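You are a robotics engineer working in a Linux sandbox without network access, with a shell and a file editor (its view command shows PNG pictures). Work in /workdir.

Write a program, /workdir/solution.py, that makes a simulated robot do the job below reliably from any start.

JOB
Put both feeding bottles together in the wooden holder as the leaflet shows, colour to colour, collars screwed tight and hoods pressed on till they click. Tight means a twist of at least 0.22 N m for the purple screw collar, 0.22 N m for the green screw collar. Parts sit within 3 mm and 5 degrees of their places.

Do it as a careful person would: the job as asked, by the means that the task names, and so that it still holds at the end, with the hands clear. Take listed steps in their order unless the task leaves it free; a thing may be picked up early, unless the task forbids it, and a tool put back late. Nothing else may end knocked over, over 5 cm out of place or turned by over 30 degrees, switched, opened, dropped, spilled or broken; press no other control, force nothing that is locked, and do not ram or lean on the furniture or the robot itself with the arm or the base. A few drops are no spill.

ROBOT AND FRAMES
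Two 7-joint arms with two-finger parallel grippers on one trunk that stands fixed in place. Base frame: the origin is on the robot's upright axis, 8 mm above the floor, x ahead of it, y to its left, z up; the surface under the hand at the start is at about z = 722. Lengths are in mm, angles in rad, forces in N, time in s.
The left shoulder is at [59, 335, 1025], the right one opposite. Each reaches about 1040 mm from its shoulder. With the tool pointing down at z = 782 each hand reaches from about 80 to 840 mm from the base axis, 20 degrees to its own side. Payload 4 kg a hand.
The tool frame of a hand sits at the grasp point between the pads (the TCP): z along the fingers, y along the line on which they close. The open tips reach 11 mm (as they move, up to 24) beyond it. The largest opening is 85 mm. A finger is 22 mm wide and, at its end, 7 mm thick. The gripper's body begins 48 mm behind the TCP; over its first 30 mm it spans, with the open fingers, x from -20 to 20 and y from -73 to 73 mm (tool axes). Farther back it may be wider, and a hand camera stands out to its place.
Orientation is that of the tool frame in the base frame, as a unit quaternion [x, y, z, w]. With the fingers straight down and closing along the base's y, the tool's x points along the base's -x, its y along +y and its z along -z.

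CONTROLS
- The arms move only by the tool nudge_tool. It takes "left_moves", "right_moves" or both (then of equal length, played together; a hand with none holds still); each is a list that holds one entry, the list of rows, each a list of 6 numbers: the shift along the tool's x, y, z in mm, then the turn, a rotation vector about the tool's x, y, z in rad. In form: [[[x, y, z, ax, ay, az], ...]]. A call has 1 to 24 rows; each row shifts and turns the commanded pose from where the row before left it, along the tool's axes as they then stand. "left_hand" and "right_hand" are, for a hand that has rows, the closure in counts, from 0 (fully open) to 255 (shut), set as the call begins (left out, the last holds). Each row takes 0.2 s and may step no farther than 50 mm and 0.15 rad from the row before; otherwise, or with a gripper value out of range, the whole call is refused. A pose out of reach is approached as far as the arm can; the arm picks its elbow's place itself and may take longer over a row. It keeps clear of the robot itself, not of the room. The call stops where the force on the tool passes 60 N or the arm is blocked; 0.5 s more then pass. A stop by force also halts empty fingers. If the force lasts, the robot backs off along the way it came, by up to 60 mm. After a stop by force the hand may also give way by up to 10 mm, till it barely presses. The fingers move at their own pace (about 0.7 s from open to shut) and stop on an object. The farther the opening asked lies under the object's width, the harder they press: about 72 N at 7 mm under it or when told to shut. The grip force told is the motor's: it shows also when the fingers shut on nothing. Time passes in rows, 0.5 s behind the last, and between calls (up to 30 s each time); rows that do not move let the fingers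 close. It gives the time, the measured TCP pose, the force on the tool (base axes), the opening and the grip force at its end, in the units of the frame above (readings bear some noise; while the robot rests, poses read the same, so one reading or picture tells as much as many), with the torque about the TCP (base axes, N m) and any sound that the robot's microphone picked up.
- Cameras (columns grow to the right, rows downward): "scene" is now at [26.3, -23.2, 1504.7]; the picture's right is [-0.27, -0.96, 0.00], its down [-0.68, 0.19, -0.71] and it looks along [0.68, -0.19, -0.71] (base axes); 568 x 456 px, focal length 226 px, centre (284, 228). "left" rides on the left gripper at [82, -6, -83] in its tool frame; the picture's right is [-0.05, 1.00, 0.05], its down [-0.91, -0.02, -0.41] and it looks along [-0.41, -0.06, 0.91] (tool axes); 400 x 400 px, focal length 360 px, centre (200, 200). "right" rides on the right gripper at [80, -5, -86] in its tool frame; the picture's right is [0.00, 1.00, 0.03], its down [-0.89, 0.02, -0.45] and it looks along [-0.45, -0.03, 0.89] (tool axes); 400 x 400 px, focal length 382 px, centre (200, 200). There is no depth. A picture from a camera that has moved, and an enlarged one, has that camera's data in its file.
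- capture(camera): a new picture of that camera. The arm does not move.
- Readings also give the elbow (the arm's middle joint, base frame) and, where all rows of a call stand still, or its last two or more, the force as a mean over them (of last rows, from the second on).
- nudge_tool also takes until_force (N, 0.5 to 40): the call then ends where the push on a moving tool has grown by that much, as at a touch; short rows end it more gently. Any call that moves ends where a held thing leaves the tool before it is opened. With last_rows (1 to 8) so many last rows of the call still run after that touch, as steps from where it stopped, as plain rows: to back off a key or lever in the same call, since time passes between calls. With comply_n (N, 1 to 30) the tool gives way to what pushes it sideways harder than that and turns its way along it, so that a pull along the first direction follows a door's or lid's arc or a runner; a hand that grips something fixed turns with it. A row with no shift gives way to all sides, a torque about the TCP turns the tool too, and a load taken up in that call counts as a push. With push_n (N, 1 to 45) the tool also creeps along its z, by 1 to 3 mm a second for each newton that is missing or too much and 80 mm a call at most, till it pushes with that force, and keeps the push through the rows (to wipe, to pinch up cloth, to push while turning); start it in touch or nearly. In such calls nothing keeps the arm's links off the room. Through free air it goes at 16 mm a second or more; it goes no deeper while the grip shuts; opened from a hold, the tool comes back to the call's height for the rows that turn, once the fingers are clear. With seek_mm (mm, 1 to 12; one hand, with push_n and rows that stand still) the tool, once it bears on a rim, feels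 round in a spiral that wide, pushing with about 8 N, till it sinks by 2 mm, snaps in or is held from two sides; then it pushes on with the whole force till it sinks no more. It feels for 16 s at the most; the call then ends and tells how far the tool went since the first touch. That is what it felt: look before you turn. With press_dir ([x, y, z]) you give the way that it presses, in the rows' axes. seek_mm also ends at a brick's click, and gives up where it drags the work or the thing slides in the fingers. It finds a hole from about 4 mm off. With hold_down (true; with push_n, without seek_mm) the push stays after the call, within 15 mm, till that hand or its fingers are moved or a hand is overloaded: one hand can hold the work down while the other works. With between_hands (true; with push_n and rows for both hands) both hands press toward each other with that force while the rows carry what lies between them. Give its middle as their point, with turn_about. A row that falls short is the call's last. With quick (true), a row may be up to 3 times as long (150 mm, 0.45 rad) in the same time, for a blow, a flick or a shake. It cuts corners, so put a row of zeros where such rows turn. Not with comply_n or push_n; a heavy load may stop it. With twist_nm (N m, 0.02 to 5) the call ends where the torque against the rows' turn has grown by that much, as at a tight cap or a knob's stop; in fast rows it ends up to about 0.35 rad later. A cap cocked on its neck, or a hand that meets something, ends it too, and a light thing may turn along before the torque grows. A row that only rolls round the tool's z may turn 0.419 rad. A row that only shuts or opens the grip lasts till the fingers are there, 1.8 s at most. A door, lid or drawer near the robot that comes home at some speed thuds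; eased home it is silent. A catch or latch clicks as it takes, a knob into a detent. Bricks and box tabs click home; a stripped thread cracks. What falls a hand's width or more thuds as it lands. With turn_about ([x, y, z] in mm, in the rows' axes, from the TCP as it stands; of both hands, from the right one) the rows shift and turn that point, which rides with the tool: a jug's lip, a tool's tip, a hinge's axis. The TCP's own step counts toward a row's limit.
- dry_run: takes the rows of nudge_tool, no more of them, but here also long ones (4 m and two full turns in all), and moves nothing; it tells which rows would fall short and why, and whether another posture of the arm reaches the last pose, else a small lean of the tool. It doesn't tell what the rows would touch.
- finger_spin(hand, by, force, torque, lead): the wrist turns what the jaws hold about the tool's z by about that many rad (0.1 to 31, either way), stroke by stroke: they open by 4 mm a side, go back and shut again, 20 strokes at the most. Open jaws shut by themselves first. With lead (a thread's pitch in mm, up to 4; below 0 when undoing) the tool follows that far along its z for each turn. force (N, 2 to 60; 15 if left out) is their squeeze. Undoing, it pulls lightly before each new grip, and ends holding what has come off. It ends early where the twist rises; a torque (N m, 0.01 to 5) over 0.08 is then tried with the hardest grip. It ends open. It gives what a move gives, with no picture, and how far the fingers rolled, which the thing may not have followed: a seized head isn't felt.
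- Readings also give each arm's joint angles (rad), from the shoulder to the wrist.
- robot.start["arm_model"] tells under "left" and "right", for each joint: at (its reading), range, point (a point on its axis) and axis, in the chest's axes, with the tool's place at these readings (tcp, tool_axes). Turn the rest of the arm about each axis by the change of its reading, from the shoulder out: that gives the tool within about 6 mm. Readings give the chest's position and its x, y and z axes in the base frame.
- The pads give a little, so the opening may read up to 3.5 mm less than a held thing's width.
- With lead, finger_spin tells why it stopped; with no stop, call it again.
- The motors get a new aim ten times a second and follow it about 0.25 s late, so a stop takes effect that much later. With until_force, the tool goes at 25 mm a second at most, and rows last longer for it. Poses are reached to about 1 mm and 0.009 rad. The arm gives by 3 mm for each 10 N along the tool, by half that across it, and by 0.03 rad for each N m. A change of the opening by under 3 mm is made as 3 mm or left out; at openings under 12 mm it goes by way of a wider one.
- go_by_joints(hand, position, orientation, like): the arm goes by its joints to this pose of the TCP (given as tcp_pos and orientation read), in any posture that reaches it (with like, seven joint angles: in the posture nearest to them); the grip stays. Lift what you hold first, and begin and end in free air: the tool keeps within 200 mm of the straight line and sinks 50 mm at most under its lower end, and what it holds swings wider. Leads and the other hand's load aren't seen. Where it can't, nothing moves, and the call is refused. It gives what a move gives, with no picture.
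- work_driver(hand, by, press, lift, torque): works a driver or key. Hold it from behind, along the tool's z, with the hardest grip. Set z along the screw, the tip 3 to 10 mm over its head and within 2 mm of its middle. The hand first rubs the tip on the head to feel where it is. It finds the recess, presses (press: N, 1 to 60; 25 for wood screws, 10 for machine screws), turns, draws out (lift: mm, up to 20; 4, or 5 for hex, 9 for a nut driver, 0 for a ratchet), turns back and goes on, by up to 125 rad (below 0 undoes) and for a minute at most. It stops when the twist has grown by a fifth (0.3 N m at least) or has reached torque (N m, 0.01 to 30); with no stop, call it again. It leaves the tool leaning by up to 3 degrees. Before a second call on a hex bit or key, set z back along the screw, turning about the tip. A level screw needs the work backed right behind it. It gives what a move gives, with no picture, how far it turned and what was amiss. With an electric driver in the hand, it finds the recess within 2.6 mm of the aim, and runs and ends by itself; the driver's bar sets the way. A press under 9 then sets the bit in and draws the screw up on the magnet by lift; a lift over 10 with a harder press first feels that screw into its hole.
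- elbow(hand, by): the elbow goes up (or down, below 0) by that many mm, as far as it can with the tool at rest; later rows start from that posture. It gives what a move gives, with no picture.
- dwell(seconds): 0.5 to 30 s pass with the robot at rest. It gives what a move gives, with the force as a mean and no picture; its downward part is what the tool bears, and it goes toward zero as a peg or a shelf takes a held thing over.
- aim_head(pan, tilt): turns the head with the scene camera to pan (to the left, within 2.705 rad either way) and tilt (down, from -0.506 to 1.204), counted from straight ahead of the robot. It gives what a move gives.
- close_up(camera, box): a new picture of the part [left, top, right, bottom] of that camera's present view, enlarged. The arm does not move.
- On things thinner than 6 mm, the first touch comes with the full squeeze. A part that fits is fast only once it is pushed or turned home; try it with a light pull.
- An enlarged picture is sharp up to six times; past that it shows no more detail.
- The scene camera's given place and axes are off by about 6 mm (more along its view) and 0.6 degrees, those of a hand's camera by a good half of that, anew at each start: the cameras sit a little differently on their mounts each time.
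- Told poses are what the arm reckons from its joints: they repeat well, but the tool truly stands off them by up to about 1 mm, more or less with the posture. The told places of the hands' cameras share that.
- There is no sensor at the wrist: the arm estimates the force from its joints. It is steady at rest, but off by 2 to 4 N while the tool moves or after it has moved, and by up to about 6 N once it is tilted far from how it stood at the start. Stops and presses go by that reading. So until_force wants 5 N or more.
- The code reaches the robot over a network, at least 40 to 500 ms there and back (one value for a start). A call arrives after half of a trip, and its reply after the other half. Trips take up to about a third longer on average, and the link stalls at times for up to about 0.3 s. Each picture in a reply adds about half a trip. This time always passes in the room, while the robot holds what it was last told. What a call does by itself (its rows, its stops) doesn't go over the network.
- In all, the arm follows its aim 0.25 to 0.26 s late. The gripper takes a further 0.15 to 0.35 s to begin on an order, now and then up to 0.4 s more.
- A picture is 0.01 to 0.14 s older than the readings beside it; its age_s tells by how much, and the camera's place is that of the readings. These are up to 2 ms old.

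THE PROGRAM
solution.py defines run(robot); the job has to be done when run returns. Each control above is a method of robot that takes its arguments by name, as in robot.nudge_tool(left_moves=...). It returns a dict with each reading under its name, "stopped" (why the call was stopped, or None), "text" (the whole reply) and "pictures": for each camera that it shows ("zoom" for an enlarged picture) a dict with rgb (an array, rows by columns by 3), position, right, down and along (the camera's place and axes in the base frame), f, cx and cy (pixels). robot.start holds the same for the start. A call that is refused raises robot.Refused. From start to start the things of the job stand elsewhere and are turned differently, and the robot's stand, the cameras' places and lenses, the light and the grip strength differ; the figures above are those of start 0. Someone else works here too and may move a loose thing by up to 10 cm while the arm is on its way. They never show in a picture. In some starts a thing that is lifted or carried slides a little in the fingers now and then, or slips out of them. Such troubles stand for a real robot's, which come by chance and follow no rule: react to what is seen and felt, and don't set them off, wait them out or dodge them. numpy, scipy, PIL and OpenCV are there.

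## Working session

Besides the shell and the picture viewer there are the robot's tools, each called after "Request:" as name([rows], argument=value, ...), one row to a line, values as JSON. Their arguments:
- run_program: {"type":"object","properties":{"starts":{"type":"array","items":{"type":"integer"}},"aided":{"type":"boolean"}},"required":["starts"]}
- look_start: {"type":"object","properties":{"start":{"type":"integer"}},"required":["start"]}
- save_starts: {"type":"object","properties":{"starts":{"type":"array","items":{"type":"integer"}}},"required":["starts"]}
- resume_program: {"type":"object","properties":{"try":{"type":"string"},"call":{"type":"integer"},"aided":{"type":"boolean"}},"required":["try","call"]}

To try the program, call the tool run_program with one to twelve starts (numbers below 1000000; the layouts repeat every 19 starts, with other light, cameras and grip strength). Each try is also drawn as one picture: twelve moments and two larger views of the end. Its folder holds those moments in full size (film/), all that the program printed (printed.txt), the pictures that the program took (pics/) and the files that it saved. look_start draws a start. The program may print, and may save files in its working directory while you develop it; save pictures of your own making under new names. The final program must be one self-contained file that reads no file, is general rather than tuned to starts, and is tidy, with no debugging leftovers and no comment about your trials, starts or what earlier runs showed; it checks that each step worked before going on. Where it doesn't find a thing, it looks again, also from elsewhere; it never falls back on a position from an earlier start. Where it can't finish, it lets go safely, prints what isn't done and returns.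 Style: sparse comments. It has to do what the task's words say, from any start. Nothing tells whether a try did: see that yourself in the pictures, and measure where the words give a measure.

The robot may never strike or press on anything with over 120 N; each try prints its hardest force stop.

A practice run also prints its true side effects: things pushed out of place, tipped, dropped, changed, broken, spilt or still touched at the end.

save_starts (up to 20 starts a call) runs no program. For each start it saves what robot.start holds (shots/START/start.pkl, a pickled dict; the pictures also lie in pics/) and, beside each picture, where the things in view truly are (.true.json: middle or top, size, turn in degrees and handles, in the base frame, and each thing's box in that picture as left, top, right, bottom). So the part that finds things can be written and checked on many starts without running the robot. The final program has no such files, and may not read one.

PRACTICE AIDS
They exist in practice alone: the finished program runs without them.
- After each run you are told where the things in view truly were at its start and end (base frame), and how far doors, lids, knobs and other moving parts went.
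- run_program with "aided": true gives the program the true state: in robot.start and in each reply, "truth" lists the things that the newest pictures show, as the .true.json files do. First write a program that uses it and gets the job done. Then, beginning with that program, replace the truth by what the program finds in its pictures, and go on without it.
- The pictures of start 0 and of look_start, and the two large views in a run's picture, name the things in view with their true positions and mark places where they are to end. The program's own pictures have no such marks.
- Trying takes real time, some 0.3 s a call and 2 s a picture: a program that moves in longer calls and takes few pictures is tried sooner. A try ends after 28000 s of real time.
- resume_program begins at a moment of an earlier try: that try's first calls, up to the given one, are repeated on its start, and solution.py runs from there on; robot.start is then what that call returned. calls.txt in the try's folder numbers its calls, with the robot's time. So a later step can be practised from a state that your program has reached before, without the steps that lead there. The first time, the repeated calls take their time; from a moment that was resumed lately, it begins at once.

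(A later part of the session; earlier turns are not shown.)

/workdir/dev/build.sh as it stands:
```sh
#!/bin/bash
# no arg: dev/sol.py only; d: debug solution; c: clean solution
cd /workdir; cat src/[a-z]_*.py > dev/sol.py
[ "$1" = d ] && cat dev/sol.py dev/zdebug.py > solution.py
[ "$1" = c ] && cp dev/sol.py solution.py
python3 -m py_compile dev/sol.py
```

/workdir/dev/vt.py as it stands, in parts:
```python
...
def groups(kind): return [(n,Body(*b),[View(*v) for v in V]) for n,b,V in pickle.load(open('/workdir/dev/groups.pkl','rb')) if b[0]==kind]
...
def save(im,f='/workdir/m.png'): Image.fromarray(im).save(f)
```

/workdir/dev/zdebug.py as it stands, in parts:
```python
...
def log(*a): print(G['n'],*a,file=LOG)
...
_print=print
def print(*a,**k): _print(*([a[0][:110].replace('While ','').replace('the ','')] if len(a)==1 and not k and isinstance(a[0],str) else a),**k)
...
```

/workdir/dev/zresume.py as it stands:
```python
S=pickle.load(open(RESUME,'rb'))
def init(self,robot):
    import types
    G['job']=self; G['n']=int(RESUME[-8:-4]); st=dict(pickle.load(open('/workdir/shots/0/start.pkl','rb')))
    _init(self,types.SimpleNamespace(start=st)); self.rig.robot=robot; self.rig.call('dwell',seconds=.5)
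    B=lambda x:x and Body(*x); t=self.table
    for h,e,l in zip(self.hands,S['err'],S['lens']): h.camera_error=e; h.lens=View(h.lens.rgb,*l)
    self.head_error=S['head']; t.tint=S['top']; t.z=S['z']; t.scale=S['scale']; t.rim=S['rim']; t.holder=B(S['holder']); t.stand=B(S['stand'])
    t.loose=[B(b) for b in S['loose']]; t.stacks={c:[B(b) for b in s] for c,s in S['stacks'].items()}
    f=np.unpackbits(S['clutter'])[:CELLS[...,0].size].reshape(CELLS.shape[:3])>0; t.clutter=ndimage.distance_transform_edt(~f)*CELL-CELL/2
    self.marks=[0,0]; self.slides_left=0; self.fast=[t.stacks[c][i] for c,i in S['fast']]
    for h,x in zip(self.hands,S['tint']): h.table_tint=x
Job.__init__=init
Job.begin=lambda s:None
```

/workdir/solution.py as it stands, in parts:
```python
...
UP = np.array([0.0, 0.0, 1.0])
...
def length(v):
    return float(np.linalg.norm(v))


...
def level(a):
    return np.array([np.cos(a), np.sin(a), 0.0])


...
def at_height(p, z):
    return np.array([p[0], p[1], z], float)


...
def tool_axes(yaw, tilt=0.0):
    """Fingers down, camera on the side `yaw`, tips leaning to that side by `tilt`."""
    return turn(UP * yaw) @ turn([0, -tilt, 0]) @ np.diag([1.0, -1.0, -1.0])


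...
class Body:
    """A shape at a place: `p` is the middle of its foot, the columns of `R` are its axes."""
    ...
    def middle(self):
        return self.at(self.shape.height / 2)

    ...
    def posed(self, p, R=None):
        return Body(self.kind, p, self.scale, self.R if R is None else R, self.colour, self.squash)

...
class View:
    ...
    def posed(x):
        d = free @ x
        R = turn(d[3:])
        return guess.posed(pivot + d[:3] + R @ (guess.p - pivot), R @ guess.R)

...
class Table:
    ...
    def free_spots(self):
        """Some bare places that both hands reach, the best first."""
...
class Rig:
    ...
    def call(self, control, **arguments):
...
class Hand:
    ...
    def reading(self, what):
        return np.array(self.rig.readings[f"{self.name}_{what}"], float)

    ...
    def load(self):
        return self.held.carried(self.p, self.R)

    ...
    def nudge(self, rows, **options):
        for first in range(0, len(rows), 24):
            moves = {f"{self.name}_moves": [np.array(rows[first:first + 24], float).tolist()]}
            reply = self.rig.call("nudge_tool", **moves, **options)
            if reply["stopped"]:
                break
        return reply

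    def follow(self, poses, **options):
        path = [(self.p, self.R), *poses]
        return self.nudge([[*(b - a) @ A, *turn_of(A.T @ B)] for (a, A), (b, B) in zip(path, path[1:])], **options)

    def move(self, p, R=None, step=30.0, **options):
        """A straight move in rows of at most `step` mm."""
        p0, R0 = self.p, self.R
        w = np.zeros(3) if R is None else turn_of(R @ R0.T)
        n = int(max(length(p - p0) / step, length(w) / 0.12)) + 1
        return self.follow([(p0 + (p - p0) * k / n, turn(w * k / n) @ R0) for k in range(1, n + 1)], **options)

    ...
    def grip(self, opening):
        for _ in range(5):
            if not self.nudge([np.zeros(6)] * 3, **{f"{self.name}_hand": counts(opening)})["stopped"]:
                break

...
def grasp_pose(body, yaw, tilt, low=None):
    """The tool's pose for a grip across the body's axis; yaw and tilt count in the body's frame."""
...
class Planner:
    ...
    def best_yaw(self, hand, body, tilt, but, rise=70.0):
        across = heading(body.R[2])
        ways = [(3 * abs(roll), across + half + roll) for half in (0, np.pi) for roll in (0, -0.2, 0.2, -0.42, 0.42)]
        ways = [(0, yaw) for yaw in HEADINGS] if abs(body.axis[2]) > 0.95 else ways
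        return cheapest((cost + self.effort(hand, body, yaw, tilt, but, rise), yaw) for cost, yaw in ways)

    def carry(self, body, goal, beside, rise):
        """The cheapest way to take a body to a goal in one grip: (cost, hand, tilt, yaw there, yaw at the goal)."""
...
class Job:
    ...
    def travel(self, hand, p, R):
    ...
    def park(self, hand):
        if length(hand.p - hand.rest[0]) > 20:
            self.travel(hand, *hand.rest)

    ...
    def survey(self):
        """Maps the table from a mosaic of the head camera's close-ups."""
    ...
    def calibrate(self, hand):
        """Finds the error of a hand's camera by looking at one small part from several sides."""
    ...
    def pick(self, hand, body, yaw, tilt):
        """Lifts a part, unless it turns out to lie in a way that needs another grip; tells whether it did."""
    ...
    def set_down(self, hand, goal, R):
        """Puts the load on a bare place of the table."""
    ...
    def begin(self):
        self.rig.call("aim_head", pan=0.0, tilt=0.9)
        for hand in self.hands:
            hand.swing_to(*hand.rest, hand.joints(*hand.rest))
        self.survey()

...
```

View /workdir/runs/052_start401/film.png

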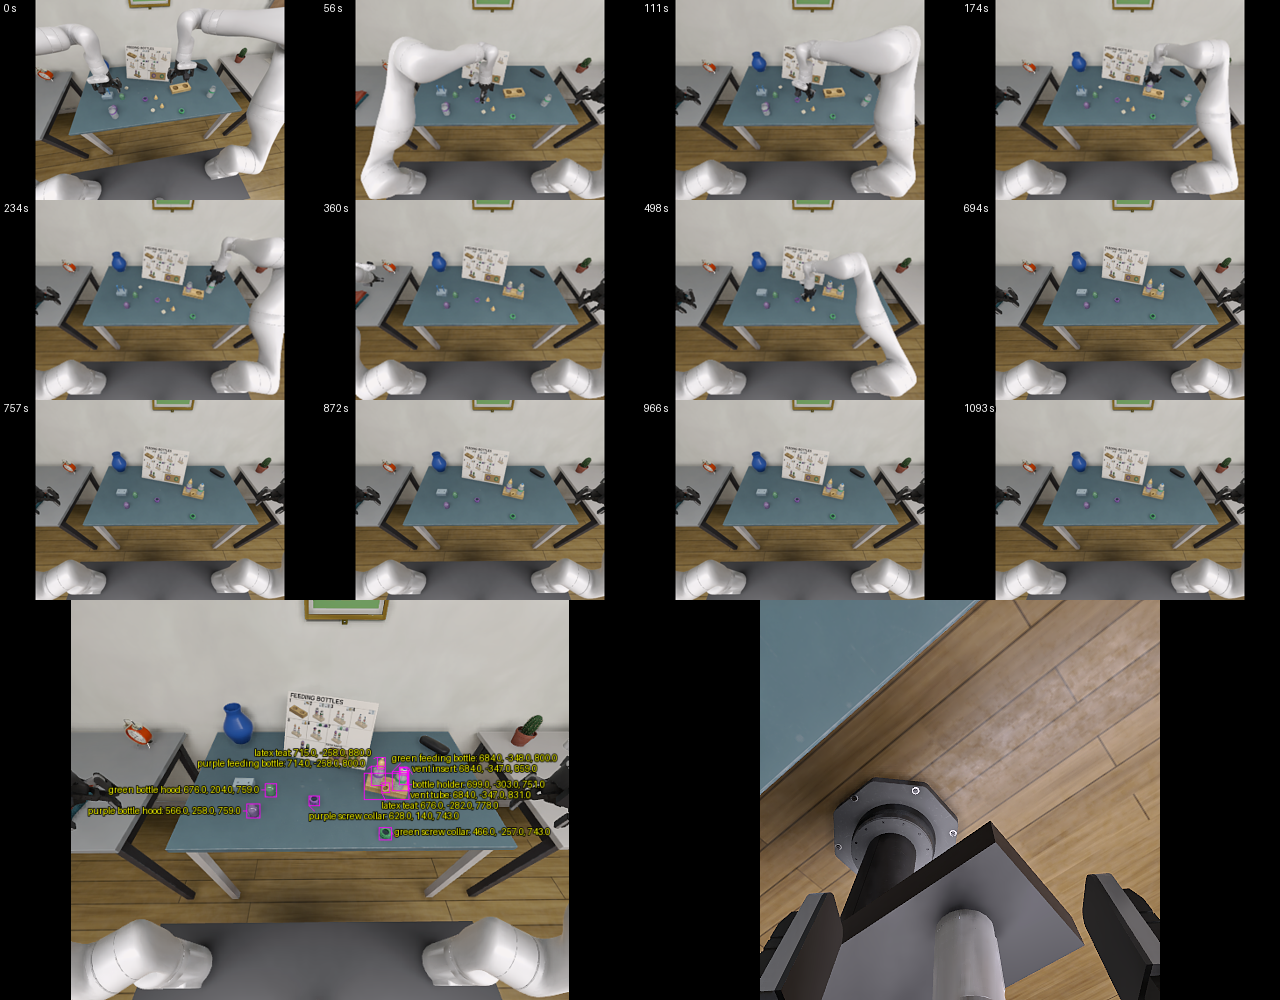

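```bash
cd /workdir; cp solution.py dev/solution_052.py; ls runs/052_start401 runs/052_start401/film; ls runs/052_start401/pics | wc -l; ls runs/052_start401/pics | tail -150 | tr '\n' ' '
```

```text
runs/052_start401:
calls.txt
film
film.png
pics
printed.txt
solution.py

runs/052_start401/film:
00_0s.png
01_56s.png
02_111s.png
03_174s.png
04_234s.png
05_360s.png
06_498s.png
07_694s.png
08_757s.png
09_872s.png
10_966s.png
11_1093s.png
358
460_zoom.json 460_zoom.png 461_zoom.json 461_zoom.png 463_right.json 463_right.png 465_right.json 465_right.png 466_zoom.json 466_zoom.png 470_scene.json 470_scene.png 471_zoom.json 471_zoom.png 472_zoom.json 472_zoom.png 473_zoom.json 473_zoom.png 475_zoom.json 475_zoom.png 478_zoom.json 478_zoom.png 480_right.json 480_right.png 482_right.json 482_right.png 483_zoom.json 483_zoom.png 485_right.json 485_right.png 486_zoom.json 486_zoom.png 489_right.json 489_right.png 490_zoom.json 490_zoom.png 494_scene.json 494_scene.png 495_zoom.json 495_zoom.png 496_zoom.json 496_zoom.png 497_zoom.json 497_zoom.png 499_zoom.json 499_zoom.png 502_zoom.json 502_zoom.png 504_scene.json 504_scene.png 505_zoom.json 505_zoom.png 506_zoom.json 506_zoom.png 507_zoom.json 507_zoom.png 509_right.json 509_right.png 511_right.json 511_right.png 512_zoom.json 512_zoom.png 516_scene.json 516_scene.png 517_zoom.json 517_zoom.png 518_zoom.json 518_zoom.png 519_zoom.json 519_zoom.png 521_zoom.json 521_zoom.png 524_zoom.json 524_zoom.png 526_right.json 526_right.png 528_right.json 528_right.png 529_zoom.json 529_zoom.png 533_scene.json 533_scene.png 534_zoom.json 534_zoom.png 535_zoom.json 535_zoom.png 536_zoom.json 536_zoom.png 538_zoom.json 538_zoom.png 541_zoom.json 541_zoom.png 543_scene.json 543_scene.png 544_zoom.json 544_zoom.png 545_zoom.json 545_zoom.png 546_zoom.json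 546_zoom.png 548_right.json 548_right.png 550_right.json 550_right.png 551_zoom.json 551_zoom.png 555_scene.json 555_scene.png 556_zoom.json 556_zoom.png 557_zoom.json 557_zoom.png 558_zoom.json 558_zoom.png 560_zoom.json 560_zoom.png 563_zoom.json 563_zoom.png 565_right.json 565_right.png 567_right.json 567_right.png 568_zoom.json 568_zoom.png 572_scene.json 572_scene.png 573_zoom.json 573_zoom.png 574_zoom.json 574_zoom.png 575_zoom.json 575_zoom.png 577_zoom.json 577_zoom.png 580_zoom.json 580_zoom.png 582_scene.json 582_scene.png 583_zoom.json 583_zoom.png 584_zoom.json 584_zoom.png 585_zoom.json 585_zoom.png 587_right.json 587_right.png 589_right.json 589_right.png 590_zoom.json 590_zoom.png 
```

```bash
cd /workdir/runs/052_start401 && ls pics/*.png | xargs -n1 basename | tr '\n' ' ' | cut -c1-2000 | tail -c 900; echo; cat > /workdir/dev/pm.py <<'EOF'
import sys,glob,numpy as np
from PIL import Image, ImageDraw
d='/workdir/runs/%s/pics/'%sys.argv[1]; S=int(sys.argv[2]); fs=[]
for a in sys.argv[3:]:
    if '-' in a:
        lo,hi=map(int,a.split('-')); fs+=[f for f in sorted(glob.glob(d+'*.png')) if lo<=int(f.split('/')[-1].split('_')[0])<=hi]
    else: fs+=glob.glob(d+'%03d_*.png'%int(a))
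n=len(fs); c=min(n,1500//S); r=(n+c-1)//c
M=Image.new('RGB',(c*S,r*S))
for i,f in enumerate(fs):
    im=Image.open(f).convert('RGB'); im.thumbnail((S,S)); ImageDraw.Draw(im).text((3,3),f.split('/')[-1],fill=(255,255,0)); M.paste(im,(i%c*S,i//c*S))
M.save('/workdir/dev/m.png')
EOF
python3 /workdir/dev/pm.py 052_start401 250 330-450
```

```text
7_zoom.png 428_zoom.png 429_zoom.png 431_zoom.png 434_zoom.png 436_scene.png 437_zoom.png 438_zoom.png 439_zoom.png 441_right.png 443_right.png 444_zoom.png 448_scene.png 449_zoom.png 450_zoom.png 451_zoom.png 453_zoom.png 456_zoom.png 458_scene.png 459_zoom.png 460_zoom.png 461_zoom.png 463_right.png 465_right.png 466_zoom.png 470_scene.png 471_zoom.png 472_zoom.png 473_zoom.png 475_zoom.png 478_zoom.png 480_right.png 482_right.png 483_zoom.png 485_right.png 486_zoom.png 489_right.png 490_zoom.png 494_scene.png 495_zoom.png 496_zoom.png 497_zoom.png 499_zoom.png 502_zoom.png 504_scene.png 505_zoom.png 506_zoom.png 507_zoom.png 509_right.png 511_right.png 512_zoom.png 516_scene.png 517_zoom.png 518_zoom.png 519_zoom.png 521_zoom.png 524_zoom.png 526_right.png 528_right.png 529_zoom.png 533_scene.png 534_zoom.png 535_zoom.png 536_zoom.png 538_zoom.png 541_zoom.png 543_scene.png 544_zoom.
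```

View /workdir/dev/m.png

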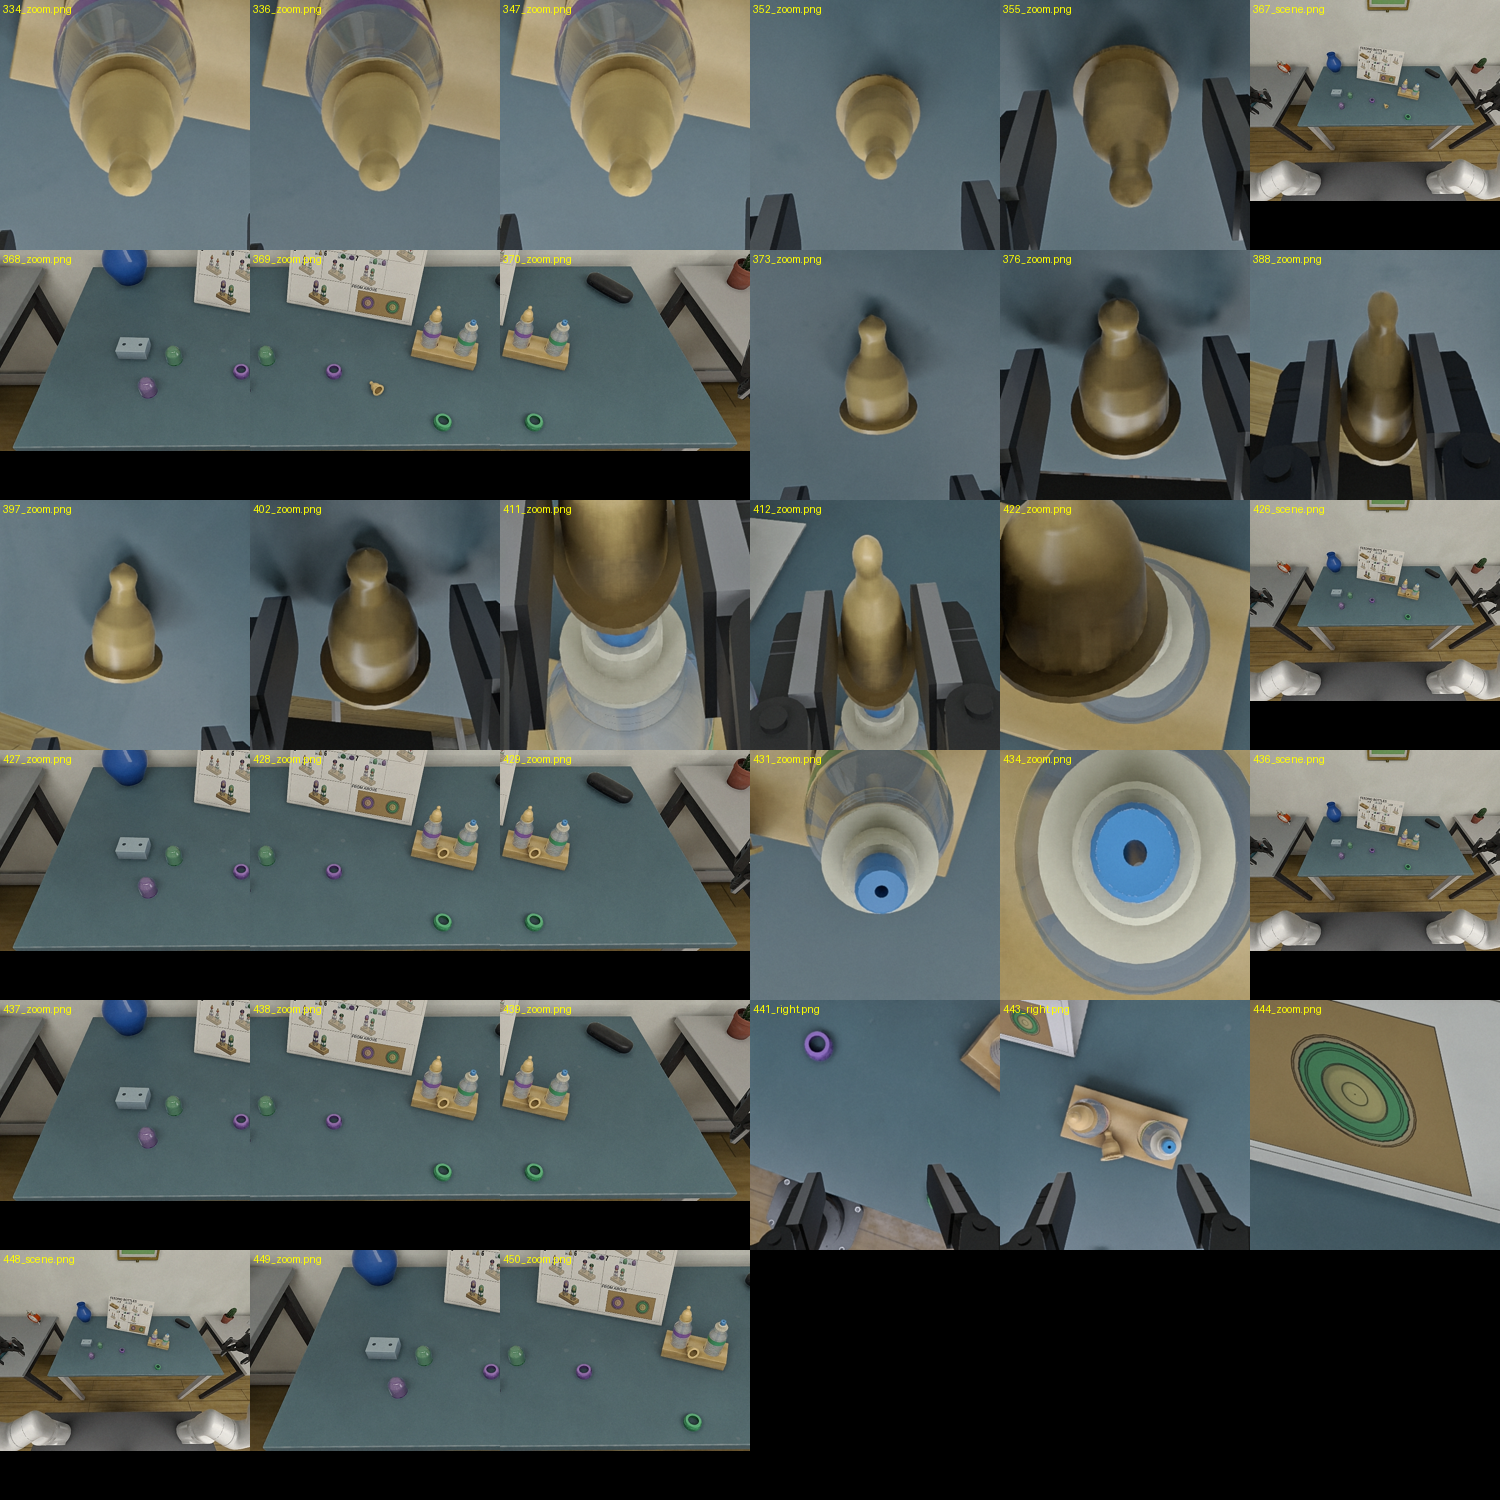

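```bash
cd /workdir && ls -t dev | head -30 | tr '\n' ' '; ls -d runs/05*; diff runs/050_*/solution.py src_049/h_job.py | tail -5 >/dev/null; tail -60 runs/050_start*/solution.py | cut -c1-200; cat dev/zdebug.py
```

```text
m.png pm.py solution_052.py __pycache__ sol.py t53.py t52.py zresume.py t51.py zdebug.py t50.py t49.py m2.png m1.png t48.py t46.py l2 t47.py t45.py zdrop2.py t44.py t43.py t42.py t41.py t40.py t39.py t38.py t37.py t36.py t35.py runs/050_start307
runs/051_start305
runs/051_start307
runs/051_start308
runs/051_start309
runs/051_start310
runs/051_start311
runs/051_start312
runs/051_start313
runs/052_start400
runs/052_start401
runs/052_start402
runs/052_start403
runs/052_start404
runs/052_start405
runs/052_start406
runs/052_start407
runs/052_start408
runs/052_start409
    def steps_left(self):
        """What is still to do, in the leaflet's order, as (name, method, arguments)."""
        table = self.table
        if table.clutter is None:
            yield "looking over the table", self.begin, []
        for hand in self.hands[len(self.marks):]:
            yield f"checking the {hand.name} camera", self.calibrate, [hand]
        if not table.holder:
            yield "finding the holder", self.find_holder, []
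        if self.slides_left:
            yield "bringing the holder within reach", self.slide_holder, []
        far_first = sorted(COLOURS, key=lambda colour: -table.seat("bottle", colour)[0]) if table.holder else COLOURS
        for (k, kind), colour in itertools.product(enumerate(ORDER), far_first):
            stack = table.stacks[colour]
            if len(stack) <= k:
                yield f"placing the {name_of(kind, colour)}", self.add, [kind, colour]
            if k and not (len(stack) > k and stack[k] in self.fast):
                fasten = self.screw if kind == "collar" else self.push_home
                yield f"fastening the {name_of(kind, colour)}", fasten, [colour]
        if not self.finished:
            yield "checking the finished bottles", self.look_over, []

    def run(self):
        failures, upset = Counter(), False
        while (step := next(self.steps_left(), None)) and failures[step[0]] < 10:
            name, method, arguments = step
            if upset and self.table.clutter is not None:
                method, arguments = self.recover, [failures[name] == 1]
            upset = not attempt(name, method, *arguments)
            failures[name] += upset
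        any(attempt("drawing back", self.withdraw, False) for _ in range(3))
        left = [name for name, _, _ in self.steps_left()]
        print("Not done: " + ", ".join(left) if left else "Both bottles are put together.")


def attempt(name, method, *arguments):
    try:
        method(*arguments)
    except Exception as trouble:
        print(f"While {name}: {trouble}")
        return False
    return True


def run(robot):
    Job(robot).run()

def run(robot):
    import pickle,types
    st=dict(pickle.load(open('/workdir/shots/0/start.pkl','rb')))
    j=Job(types.SimpleNamespace(start=st)); j.rig.robot=robot; j.rig.call('dwell',seconds=.5); h=j.hands[1]
    p,R=h.p,h.R; print(p,h.opening); w=29.7
    def s(r): return '%s%.1f/%.0f'%('L' if r['stopped'] else '',h.opening,h.reading('grip_force'))
    for under in (7,4,5.5,7,8.5,10,12,4,5.5,7,8.5,10,12,15):
        out=[s(h.nudge([np.zeros(6)]*3,right_hand=counts(w-under)))]
        out+=[s(h.nudge([np.zeros(6)]*3)) for _ in range(2)]
        for k in range(2):
            out+=['|',s(h.move(p+UP*8,R,step=2)),s(h.move(p,R,step=2))]
        print(under,*out)
        h.grip(w+20); h.settle(p,R)


# ======== development only
import pickle, time, traceback
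from PIL import Image
np.set_printoptions(precision=2, suppress=True, linewidth=200)
LOG=open('log.txt','w',buffering=1); G={'n':0,'truth':[],'fits':[],'job':None}
def log(*a): print(G['n'],*a,file=LOG)
def flush_fit():
    F=G['fits']
    if F:
        n,v,g,b,sc,T=max(F,key=lambda f:f[3].score); G['fits']=[]
        im=v.rgb.copy()
        for u in outline(v,b,sc)[1]: im[int(u[1]+.5),int(u[0]+.5)]=(255,0,0)
        cv2.putText(im,'%.2f'%b.score,(2,26),0,.45,(255,255,0)); Image.fromarray(im).save('f%04d_%s.png'%(n,b.kind))
        pickle.dump(((v.eye,v.axes,v.f,v.centre),[(x.kind,x.p,x.scale,x.R,x.colour,x.squash) if isinstance(x,Body) else (x.p,x.R,x.half*2) for x in [F[0][2],b,*sc]]),open('f%04d.pkl'%n,'wb'))
        c=[o for o in T if b.kind in o['name'].split()[-1]]
        e=min(((b.middle-o['centre'],o['tilt']) for o in c),key=lambda t:length(t[0]),default='')
        print(n,'   fit',b.kind,'%.2f'%b.score,'(first %.2f of %d)'%(F[0][3].score,len(F)),'p',b.p,'moved',b.p-F[0][2].p,'lean %.3f'%b.lean,'ERR',e,file=LOG)
_call=Rig.call
def call(self,control,**k):
    flush_fit(); G['n']+=1
    r=_call(self,control,**k)
    if r.get('truth'): G['truth']=r['truth']
    if 'seek_mm' in k: log('   SEEK',[l for l in r['text'].splitlines() if not l.startswith(('left_','right_','chest','clock','head'))])
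    if 'twist_nm' in k:
        h='left' if 'left_moves' in k else 'right'; log('   TWIST %.2f'%k['twist_nm'],len(k[h+'_moves'][0]),str(r['stopped'])[11:18],r.get('heard',''),'F',r[h+'_grip_force'],r[h+'_grip_width'],r[h+'_tcp_pos'],r[h+'_contact_force'],r[h+'_ft_torque'][2])
    elif r.get('stopped') or r.get('heard') or 'out of reach' in r['text']:
        h=k.get('hand') or ('left' if 'left_moves' in k else 'right')
        log('   >',control,h,(r.get('stopped') or '')[:70],r.get('heard',''),'SHORT'*('out of reach' in r['text']),r.get(h+'_tcp_pos'),r.get(h+'_contact_force'))
    return r
Rig.call=call
_fit=fit
def fit(view,guess,free,screens=(),*a,**k):
    b=_fit(view,guess,free,screens,*a,**k)
    if view.size[0]==400: G['fits'].append((G['n'],view,guess.posed(guess.p),b,[s.posed(s.p) if isinstance(s,Body) else s for s in screens],G['truth']))
    return b
def short(a):
    if isinstance(a,Hand): return a.name
    if isinstance(a,Body): return '%s/%s%s^%.2f'%(a.kind,a.colour or '',a.p.round(1),a.lean)
    if isinstance(a,np.ndarray): return str(a.round(1)) if a.ndim==1 else 'R'
    if isinstance(a,(tuple,list)): return '('+' '.join(map(short,a))+')'
    if isinstance(a,float): return '%.2f'%a
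    return str(a)
def trace(cls,name,after=None,before=True):
    f=getattr(cls,name)
    def g(self,*a,**k):
        flush_fit()
        if before: log('t=%.0f'%G['job'].rig.readings['clock'],name,*map(short,a))
        try: r=f(self,*a,**k)
        except Exception as t:
            flush_fit()
            if not hasattr(t,'seen'): t.seen=1; log('TROUBLE in',name,t if isinstance(t,Trouble) else traceback.format_exc().replace('\n',' | '))
            raise
        flush_fit()
        if after: log('  ',name,'->',after(self,r,*a))
        return r
    setattr(cls,name,g)
def state(job):
    B=lambda x:x and (x.kind,x.p,x.scale,x.R,x.colour,x.squash); t=job.table
    pickle.dump(dict(tint=[h.table_tint for h in job.hands],fast=[(c,i) for c,s in t.stacks.items() for i,b in enumerate(s) if b in job.fast],err=[h.camera_error for h in job.hands],lens=[(h.lens.eye,h.lens.axes,h.lens.f,h.lens.centre) for h in job.hands],head=job.head_error,top=t.tint,z=t.z,scale=t.scale,rim=t.rim,holder=B(t.holder),stand=B(t.stand),
        loose=[B(b) for b in t.loose],stacks={c:[B(b) for b in s] for c,s in t.stacks.items()},clutter=np.packbits(t.clutter<0)),open('state%04d.pkl'%G['n'],'wb'))
for n in('pick','put_on','set_down','recover','review','put_aside','drag'): trace(Job,n)
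for n in('add','screw','push_home'): trace(Job,n,lambda s,r,*a:state(s))
trace(Job,'calibrate',lambda s,r,*a:(state(s),[h.camera_error*[1,1,1,57,57,57] for h in s.hands],s.head_error*[1,1,1,57,57,57],s.table.z,s.table.scale))
trace(Job,'read_overview',lambda s,r:' '.join(short(b)+':%.2f'%b.score for b in [s.table.holder,s.table.stand,*s.table.loose] if b),False)
trace(Job,'lower',lambda s,r,h,p,*a:'short %.1f off %s F %s'%(r,(h.p-p)[:2],h.reading('contact_force')),False)
trace(Hand,'press',lambda s,r,f:(round(r[0][2],1),r[1],s.p,s.reading('contact_force'),'tip %.1f'%((s.p[2]+s.R[2,2]*24.3-11*abs(s.R[2,0])*(s.R[2,0]>.05)-G['job'].table.z)/G['job'].table.scale-10)),False); trace(Job,'seated',lambda s,r,*a:r,False)
trace(Job,'hunt',lambda s,r,*a:short(r)+':%.2f'%r.score); trace(Strokes,'run_down',lambda s,r,*a:r)
trace(Hand,'grip',lambda s,r,w:'%s asked %.1f got %.1f F %.0f'%(s.name,w,s.opening,s.reading('grip_force')),False)
for n in('stopover','screwing','dragging','holder_place'): trace(Planner,n,lambda s,r,*a:short(r),False)
_init=Job.__init__
def init(self,robot): G['job']=self; _init(self,robot)
Job.__init__=init
_print=print
def print(*a,**k): _print(*([a[0][:110].replace('While ','').replace('the ','')] if len(a)==1 and not k and isinstance(a[0],str) else a),**k)
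_run=run
def run(robot):
    t0=time.time(); c0=time.process_time()
    try: _run(robot)
    finally: flush_fit(); print('real %.0f cpu %.0f'%(time.time()-t0,time.process_time()-c0))
_lo=Job.look_over
def lo(self):
    global fit
    f0=fit
    def f1(view,g,*a,**k):
        b=f0(view,g,*a,**k)
        if g.kind=='collar' and g.p[2]>self.table.z+80: log('  final',g.colour,'%.2f'%b.score,b.p-g.p)
        return b
    fit=f1
    try: _lo(self)
    finally: fit=f0
Job.look_over=lo
```

```bash
cd /workdir && cat dev/t28.py dev/resume.sh; sed -n 1,40p dev/t14.py; grep -h "grip ->" runs/04[3-9]*/log.txt runs/051*/log.txt | awk '$6<23 && $6>10' | awk '{print $5,$6,$7,$8,$9,$10}' | head -0; grep -c . runs/050_*/log.txt; grep -h "EXP\|squeeze" runs/050_*/log.txt runs/050_*/printed.txt | head -60
```

```text
from t14 import *
def full_job(r,n):
    j0,S=job_of(r,n); st=dict(pickle.load(open('/workdir/shots/0/start.pkl','rb')))
    j=Job(types.SimpleNamespace(start=st)); j.table=j.plan.table=j0.table; j.head_error=S['head']
    for h,e,l,x in zip(j.hands,S['err'],S['lens'],S['tint']): h.camera_error=e; h.lens=View(h.lens.rgb,*l); h.table_tint=x; place(h,*h.rest)
    return j
def place(h,p,R,w=None):
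    r=h.rig.readings; r[h.name+'_tcp_pos']=p; r[h.name+'_orientation']=Rotation.from_matrix(R).as_quat(); r[h.name+'_joint angles']=h.joints(p,R)*h.signs
    if w is not None: r[h.name+'_grip_width']=w
if __name__=='__main__':
    j=full_job('036_start59',202); t=j.table; h=j.hands[1]
    v,g,b,sc=refit('036_start59',216); F=sc[0]; place(h,F.p,F.R,F.half*2); h.held=sc[1].seen_from(F.p,F.R)
    print(F.p,F.R,h.q,v.project(g.middle)); body=t.stacks['green'][-1]; R=F.R
    for far in(200,270,340):
      for y in(-.2,.1,.35):
        pl=body.middle-R@(h.lens.eye+far*np.array([0.25,y,1])@h.lens.axes); q=h.joints(pl,R)
        print(far,y,pl,q is not None and (j.plan.gap(h,pl,R,q),share_shown(h.camera(pl,R),body,h.screens(pl,R)+t.bodies(but=[body]))))
#!/bin/bash
cd /workdir; dev/build.sh d; printf "RESUME='/workdir/runs/%s/state%04d.pkl'\n" $1 $2 >> solution.py; cat dev/zresume.py >> solution.py; [ -n "$3" ] && cat $3 >> solution.py; true
from vt import *
import types,time,sys,os
def job_of(r,n):
    "a Job with the last state before call n"
    ns=[int(f[-8:-4]) for f in glob.glob(rundir(r)+'/state*.pkl')]; t,S=table_of(r,max(k for k in ns if k<=n))
    j=Job.__new__(Job); j.table=t; j.misses=0; j.lost={}; j.staged=None; j.turned=[]; j.fast=[]
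    return j,S
def fake(v,sc,tint): return types.SimpleNamespace(look=lambda *a:v,screens=lambda *a:[s for s in sc if isinstance(s,Fingers)],p=0,R=0,table_tint=tint)
if __name__=='__main__':
    ims=[]
    for n in (209,219,254):
        v,g,b,sc=refit('028_start2',n); j,S=job_of('028_start2',n); j.table.loose=[g]; t0=time.time()
        s=j.examine(fake(v,sc,S['tint'][1]),g,22); print(n,s.score,s.p,s.lean,time.time()-t0)grep: runs/050_*/log.txt: No such file or directory
grep: runs/050_*/log.txt: No such file or directory
```

```bash
cd /workdir && cat runs/050_start307/printed.txt | cut -c1-150; cat runs/052_start401/pics/412_zoom.json | tr -d ' \n'; echo; sed -n 400,424p runs/052_start401/calls.txt | tr '\n' ';'; python3 dev/pm.py 052_start401 400 388 412 422; python3 - <<'EOF'
import re,glob
rows=[]
for f in sorted(glob.glob('/workdir/runs/0[345]*/log.txt')):
    L=open(f).read().splitlines(); cur=None
    for l in L:
        m=re.search(r'pick (\w+) teat/\[.*\]\^([\d.]+) (\S+) (\S+)',l)
        if m: cur=[f.split('/')[-2],m.group(2),m.group(4)]; continue
        if cur and 'grip ->' in l:
            a=re.search(r'asked ([\d.]+) got ([\d.]+) F (\d+)',l)
            if float(a.group(1))<26: cur.append('%s/%s/%s'%a.groups())
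        if cur and ('put_on' in l or 'set_down' in l or 'TROUBLE' in l):
            if len(cur)>3: rows.append(cur)
            cur=None
print(len(rows))
for r in rows:
    if abs(float(r[2]))>0.7 or len(r)>4: print(*r)
EOF
```

```text
[ 688.7 -284.2  761.6] 48.6
7 L27.0/2 L27.0/8 L24.3/5 | 24.3/5 24.3/5 | 24.3/6 24.3/5
4 L27.0/2 27.0/1 27.0/2 | 27.0/2 27.0/2 | 27.0/2 27.0/2
5.5 25.1/4 25.1/4 25.1/5 | 24.7/3 25.1/4 | 24.7/4 25.1/4
7 L26.2/11 23.9/5 23.9/5 | 23.9/5 23.9/5 | 23.9/5 23.9/6
8.5 22.8/8 22.8/8 22.8/8 | 22.8/8 22.8/8 | 22.8/8 22.8/9
10 21.7/12 21.7/12 21.7/12 | 21.7/12 21.7/13 | 21.7/12 21.7/12
12 20.9/16 20.9/16 20.9/16 | 20.9/16 20.9/16 | 20.9/16 21.3/16
4 L27.0/2 25.5/10 L27.0/2 | L25.8/0 25.5/0 | 25.5/3 25.5/4
5.5 L25.8/6 L24.3/4 L33.8/0 | L33.8/0 L28.1/0 | L25.1/4 25.1/3
7 L27.4/0 23.9/5 23.9/5 | 23.9/5 23.9/5 | 23.9/5 23.9/6
8.5 23.2/8 22.8/8 22.8/8 | 22.8/8 22.8/8 | 22.8/8 22.8/8
10 22.0/11 22.0/10 22.0/11 | 22.0/11 22.0/11 | 22.0/11 22.0/11
12 20.9/16 20.9/16 20.9/16 | 20.9/15 20.9/16 | 20.9/16 20.9/17
15 19.8/28 19.8/28 19.8/28 | 19.8/28 19.8/28 | 19.8/28 19.8/28
{"position":[566.3,-346.6,1041.5],"right":[-0.0388,-0.9978,-0.0535],"down":[-0.5559,0.0661,-0.8287],"along":[0.8304,-0.0023,-0.5572],"f":752.8,"cx":196.7,"cy":6.6,"age_s":0.11}
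400 721.4 s close_up;401 736.6 s nudge_tool;402 738.2 s nudge_tool;403 741.4 s go_by_joints;404 741.5 s capture;405 741.8 s close_up;406 742.0 s close_up;407 742.1 s close_up;408 746.9 s go_by_joints;409 747.0 s close_up;410 751.3 s nudge_tool;411 752.4 s nudge_tool;412 752.5 s close_up;413 756.7 s go_by_joints;414 756.8 s capture;415 757.0 s close_up;416 757.2 s close_up;417 757.4 s close_up;418 762.5 s go_by_joints;419 762.6 s capture;420 766.1 s go_by_joints;421 766.2 s capture;422 767.9 s close_up;423 782.8 s nudge_tool;424 784.2 s nudge_tool;237
033_start5 1.88 1.40 18.8/19.2/6
033_start5 1.88 1.40 18.8/19.2/5
033_start5 1.88 1.20 18.8/19.2/6
035_start43 1.88 -1.90 18.8/20.1/11
035_start43 1.88 -0.90 18.8/21.9/21
035_start43 1.88 -0.90 18.8/20.1/11
045_start220 1.88 2.10 21.4/24.0/8
045_start220 1.88 1.90 21.4/23.7/6
045_start220 1.88 1.90 21.4/23.7/6
045_start220 1.88 1.90 21.4/23.7/8
045_start220 1.88 1.90 21.4/23.7/7
045_start220 1.88 1.90 21.4/23.7/6
045_start220 1.88 1.90 21.4/23.7/6
045_start220 1.88 1.90 21.4/23.7/7
045_start220 1.88 1.90 21.4/24.0/7
045_start220 1.88 1.90 21.4/23.1/7
045_start220 1.88 1.90 21.4/23.7/7
045_start220 1.88 1.90 21.4/23.7/7
045_start220 1.88 1.90 21.4/23.7/7
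045_start220 1.88 1.90 21.4/23.7/7
045_start220 1.88 1.90 21.4/23.7/6
045_start220 1.88 1.90 21.4/23.7/6
045_start220 1.88 1.90 21.4/23.7/6
045_start220 1.88 1.90 21.4/23.7/5
045_start220 1.88 1.90 21.4/24.0/6
045_start220 1.88 1.90 21.4/23.7/6
045_start220 1.88 1.90 21.4/23.7/7
045_start220 1.88 1.90 21.4/23.7/7
045_start220 1.88 1.90 21.4/23.7/6
045_start220 1.88 1.90 21.4/23.7/6
045_start220 1.88 1.90 21.4/23.7/6
045_start220 1.88 1.90 21.4/23.7/7
045_start220 1.88 1.90 21.4/23.7/6
045_start220 1.88 1.90 21.4/23.7/6
045_start220 1.88 1.90 21.4/23.7/7
045_start220 1.88 1.90 21.4/23.7/6
045_start220 1.88 1.90 21.4/23.7/6
045_start220 1.88 1.90 21.4/23.7/6
045_start220 1.88 1.90 21.4/23.7/6
045_start220 1.88 1.90 21.4/23.7/6
045_start220 1.88 1.90 21.4/23.7/6
045_start220 1.88 1.90 21.4/23.7/7
045_start220 1.88 1.90 21.4/23.1/12
045_start220 1.88 1.90 21.4/23.7/6
045_start220 1.88 1.90 21.4/23.7/7
045_start220 1.88 1.90 21.4/23.7/5
045_start220 1.88 1.90 21.4/23.7/6
045_start220 1.88 1.90 21.4/23.7/6
045_start220 1.88 1.90 21.4/23.7/7
045_start220 1.88 1.90 21.4/23.1/7
045_start220 1.88 1.90 21.4/23.7/7
045_start220 1.88 1.90 21.4/23.7/8
045_start220 1.88 1.90 21.4/23.7/7
045_start220 1.88 1.90 21.4/23.7/6
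045_start220 1.88 1.90 21.4/24.0/6
045_start220 1.88 1.90 21.4/23.7/6
045_start220 1.88 1.90 21.4/23.7/7
045_start220 1.88 1.90 21.4/23.7/6
045_start220 1.88 1.90 21.4/23.7/7
045_start220 1.88 1.90 21.4/23.7/7
045_start220 1.88 1.90 21.4/23.7/6
045_start220 1.88 1.90 21.4/23.7/7
045_start220 1.88 1.90 21.4/23.7/7
045_start220 1.88 1.90 21.4/23.7/6
045_start220 1.88 1.90 21.4/23.7/6
045_start220 1.88 1.90 21.4/23.7/6
045_start220 1.88 1.90 21.4/23.7/6
045_start220 1.88 1.90 21.4/23.7/5
045_start220 1.88 1.90 21.4/23.7/6
045_start220 1.88 1.90 21.4/23.7/6
045_start220 1.88 1.90 21.4/23.7/6
045_start220 1.88 1.90 21.4/24.0/6
045_start220 1.88 1.90 21.4/23.7/7
045_start220 1.88 1.90 21.4/23.7/6
045_start220 1.88 1.90 21.4/23.7/6
045_start220 1.88 1.90 21.4/23.7/6
045_start220 1.88 1.90 21.4/23.7/7
045_start220 1.88 1.90 21.4/23.7/7
045_start223 1.88 1.90 20.2/19.6/4
045_start223 1.88 1.40 20.2/20.0/2
045_start223 1.88 2.10 20.2/20.4/2
045_start223 1.88 1.20 20.2/20.4/2
047_start226 1.88 1.90 19.6/20.7/14
047_start226 1.88 1.40 19.6/21.2/14
049_start307 1.88 -1.90 22.7/22.8/10
049_start307 1.88 1.90 22.7/23.6/6
049_start307 1.88 1.90 22.7/23.9/7
049_start307 1.88 1.20 22.7/27.0/1 19.4/21.7/13
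```

View /workdir/dev/m.png

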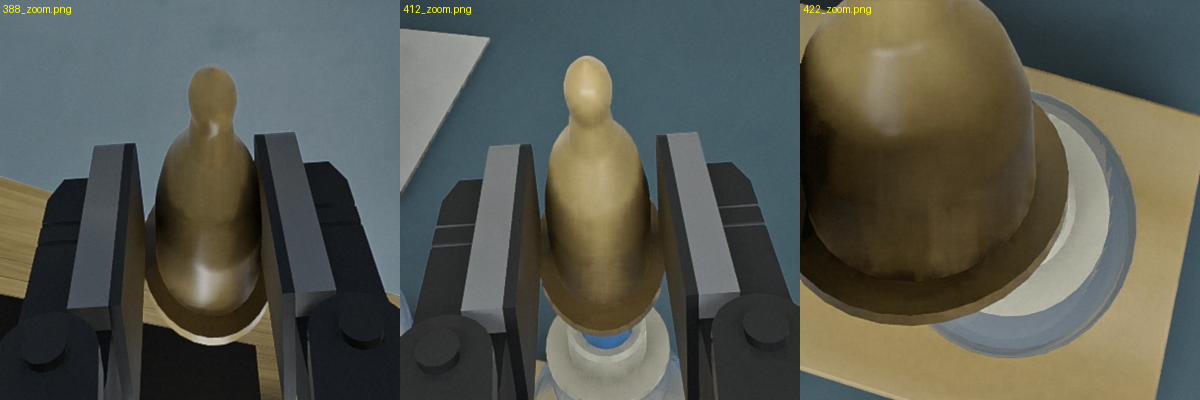

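```bash
cd /workdir && ls runs/052_start400/pics | tail -1; tail -1 runs/052_start400/calls.txt; python3 - <<'EOF'
import json,glob
f=glob.glob('/workdir/shots/0/pics/*scene*.true.json')[0]
d=json.load(open(f)); d=d if isinstance(d,list) else d.get('things',d)
print([o for o in d if 'teat' in o['name']][0])
EOF
cat > dev/zexp1.py <<'EOF'

def run(robot):
    j=Job(robot); t=j.table; rng=np.random.default_rng(int(robot.start['left_tcp_pos'][0]*10))
    j.begin()
    for h in j.hands: j.calibrate(h)
    goal=Body('teat',t.holder.top,t.scale); w=27.6*t.scale
    def truth(h,near):
        h.rig.call('close_up',camera=h.name,box=[0,0,400,400])
        c=[o for o in G['truth'] if 'teat' in o['name']]
        o=min(c,key=lambda o:length(np.array(o['centre'])-near),default=None)
        return (np.array(o['centre']),o['tilt']) if o else (np.zeros(3),99)
    res=[]
    for round_ in range(3):
        j.survey()
        cands=[(j.plan.carry(b,goal,[t.holder],60)[0],b) for b in t.loose if b.kind=='teat']
        (cost,h,tilt,yaw,gy),b=min(cands,key=lambda c:c[0][0])
        if cost>50 or not j.pick(h,b,yaw,tilt): break
        j.set_down(h,goal,tool_axes(gy,tilt)); t.loose.pop(); body=goal.posed(goal.p); stuck=False
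        while not stuck and robot_clock(j)<1300:
            tilt=rng.choice([0,0.3,1.2,1.4]); c,yaw=j.plan.best_yaw(h,body,tilt,[t.holder],55)
            if c>12: continue
            p,R=grasp_pose(body,yaw,tilt); j.travel(h,p+UP*55,R)
            for k in range(8):
                low=rng.choice([4,6,8]); under=rng.choice([7,9.5,12]); dy=rng.normal()*.7; dx=rng.normal()*1.5
                p,R=grasp_pose(body,yaw,tilt,low); p=p+R[:,1]*dy+level(yaw)*dx
                h.follow([(p+UP*u,R) for u in (55,40,20,8,0)])
                h.grip(w-under); got=h.opening,float(h.reading('grip_force'))
                back=at_height(goal.p-body.p,0)-R[:,1]*dy
                h.follow([(p+UP*u+back,R) for u in (6,12,6,2)])
                h.grip(w+20); h.move(h.p+UP*53,step=15)
                m,tl=truth(h,goal.middle); stuck=m[2]>goal.middle[2]+10
                log('EXP',tilt,low,under,'%.1f %.1f'%(dx,dy),got,m-goal.middle,tl,'STUCK'*bool(stuck)); res.append((tilt,low,under,bool(stuck)))
                if stuck or tl>10 or length(m-goal.middle)>8: break
                body=goal.posed(at_height(m,goal.p[2]))
            else: continue
            break
        if stuck:
            _print('stuck',res[-1],len(res))
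            spot=t.free_spots()[0]; h.move(h.p+UP*30)
            def chk(s):
                m,tl=truth(h,h.p); on=length(m-h.p)<60 and m[2]>t.z+45; log('FREE',s,on,(m-h.p)@h.R,tl,h.opening,h.reading('grip_force')); _print(s,on,end='; '); return on
            def shake(ax):
                r=np.zeros(6); r[ax]=30; h.nudge([r,-r]*3,quick=True)
            for s,f in [('none',lambda:0),('wide',lambda:h.grip(85)),('narrow',lambda:h.grip(w-5)),('open',lambda:h.grip(w+20)),('shake y',lambda:shake(1)),('shut',lambda:h.grip(0)),('open',lambda:h.grip(w+20))]:
                f()
                if not chk(s): break
            else: break
        j.park(h)
        if robot_clock(j)>1250: break
    _print(len(res),'trials',sum(r[3] for r in res),'stuck')
def robot_clock(j): return j.rig.readings['clock']
EOF
dev/build.sh d; cat dev/zexp1.py >> solution.py; python3 -m py_compile solution.py
```

```text
687_zoom.png
635 1089.8 s nudge_tool
{'name': 'latex teat', 'centre': [582.0, -2.0, 745.0], 'size': [34.0, 34.0, 44.0], 'yaw': -78.0, 'tilt': 0, 'foot_top_z': [722.0, 767.0], 'box': [236, 263, 245, 273]}
```

Request:
run_program(starts=[401,305], aided=true)

```text
start 401: the program crashed; ended at 1191 s after 771 calls; force stops 0; side effects: none; picture: runs/053_start401/film.png
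truly, at the start (base frame, mm): bottle holder middle [701.0, -307.0, 751.0], turned 97.0 degrees; purple feeding bottle middle [500.0, 247.0, 791.0], turned -92.0 degrees; vent insert middle [783.0, 171.0, 743.0], turned 25.0 degrees; latex teat middle [537.0, -115.0, 755.0], turned 6.0 degrees; green feeding bottle middle [583.0, -537.0, 791.0], turned 170.0 degrees; vent insert middle [510.0, -38.0, 743.0], turned -46.0 degrees; vent tube middle [707.0, 300.0, 786.0], turned -128.0 degrees; latex teat middle [631.0, -78.0, 755.0], turned -176.0 degrees; purple screw collar middle [628.0, 14.0, 743.0], turned 172.0 degrees; purple bottle hood middle [566.0, 258.0, 759.0], turned 109.0 degrees; green screw collar middle [466.0, -257.0, 743.0], turned -172.0 degrees; green bottle hood middle [676.0, 204.0, 759.0], turned -51.0 degrees; tube stand middle [707.0, 323.0, 751.0], turned -92.0 degrees
truly, at the end (base frame, mm): bottle holder middle [702.0, -305.0, 751.0], turned 97.0 degrees; purple feeding bottle middle [500.0, 247.0, 791.0], turned -92.0 degrees; vent insert middle [783.0, 171.0, 743.0], turned 25.0 degrees; vent tube middle [708.0, 346.0, 786.0], turned 176.0 degrees; latex teat middle [693.0, -290.0, 789.0], turned -25.0 degrees; green feeding bottle middle [583.0, -537.0, 791.0], turned 170.0 degrees; vent insert middle [510.0, -38.0, 743.0], turned -46.0 degrees; vent tube middle [707.0, 300.0, 786.0], turned -128.0 degrees; latex teat middle [706.0, -347.0, 754.0], turned -148.0 degrees; purple screw collar middle [628.0, 14.0, 743.0], turned 172.0 degrees; purple bottle hood middle [566.0, 258.0, 759.0], turned 109.0 degrees; green screw collar middle [466.0, -257.0, 743.0], turned -172.0 degrees; green bottle hood middle [676.0, 204.0,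 759.0], turned -51.0 degrees
Traceback (most recent call last):
  File "solution.py", line 2265, in run
    (cost,h,tilt,yaw,gy),b=min(cands,key=lambda c:c[0][0])
                           ~~~^^^^^^^^^^^^^^^^^^^^^^^^^^^^
ValueError: min() iterable argument is empty

start 305: the program crashed; ended at 286 s after 146 calls; force stops 0; side effects: none; picture: runs/053_start305/film.png
truly, at the start (base frame, mm): bottle holder middle [652.0, -223.0, 741.0], turned 103.0 degrees; purple feeding bottle middle [846.0, -485.0, 782.0], turned -159.0 degrees; vent insert middle [539.0, 9.0, 734.0], turned -45.0 degrees; vent tube middle [783.0, 205.0, 777.0], turned -17.0 degrees; latex teat middle [747.0, -266.0, 746.0], turned -39.0 degrees; green feeding bottle middle [636.0, 215.0, 782.0], turned 92.0 degrees; vent insert middle [542.0, -391.0, 734.0], turned 79.0 degrees; vent tube middle [758.0, 165.0, 777.0], turned 129.0 degrees; latex teat middle [498.0, 281.0, 746.0], turned 151.0 degrees; purple screw collar middle [475.0, 73.0, 733.0], turned -77.0 degrees; purple bottle hood middle [656.0, 0.0, 750.0], turned -172.0 degrees; green screw collar middle [462.0, -345.0, 733.0], turned -68.0 degrees; green bottle hood middle [605.0, 347.0, 750.0], turned 25.0 degrees; tube stand middle [771.0, 185.0, 741.0], turned -122.0 degrees
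truly, at the end (base frame, mm): bottle holder middle [652.0, -223.0, 741.0], turned 103.0 degrees; purple feeding bottle middle [846.0, -485.0, 782.0], turned -159.0 degrees; vent insert middle [539.0, 9.0, 734.0], turned -45.0 degrees; vent tube middle [783.0, 205.0, 777.0], turned -17.0 degrees; green feeding bottle middle [636.0, 215.0, 782.0], turned 92.0 degrees; vent tube middle [758.0, 165.0, 777.0], turned 129.0 degrees; latex teat middle [498.0, 282.0, 746.0], turned 151.0 degrees; purple screw collar middle [475.0, 73.0, 733.0], turned -77.0 degrees; purple bottle hood middle [656.0, 0.0, 750.0], turned -172.0 degrees; green bottle hood middle [605.0, 347.0, 750.0], turned 25.0 degrees; tube stand middle [771.0, 185.0, 741.0], turned -122.0 degrees
Traceback (most recent call last):
  File "solution.py", line 2266, in run
    if cost>50 or not j.pick(h,b,yaw,tilt): break
                      ~~~~~~^^^^^^^^^^^^^^
  File "solution.py", line 2206, in g
    try: r=f(self,*a,**k)
           ~^^^^^^^^^^^^^
  File "solution.py", line 1783, in pick
    raise Trouble(f"the {body.kind} did not come up with the hand")
<run_path>.Trouble: the teat did not come up with the hand
```

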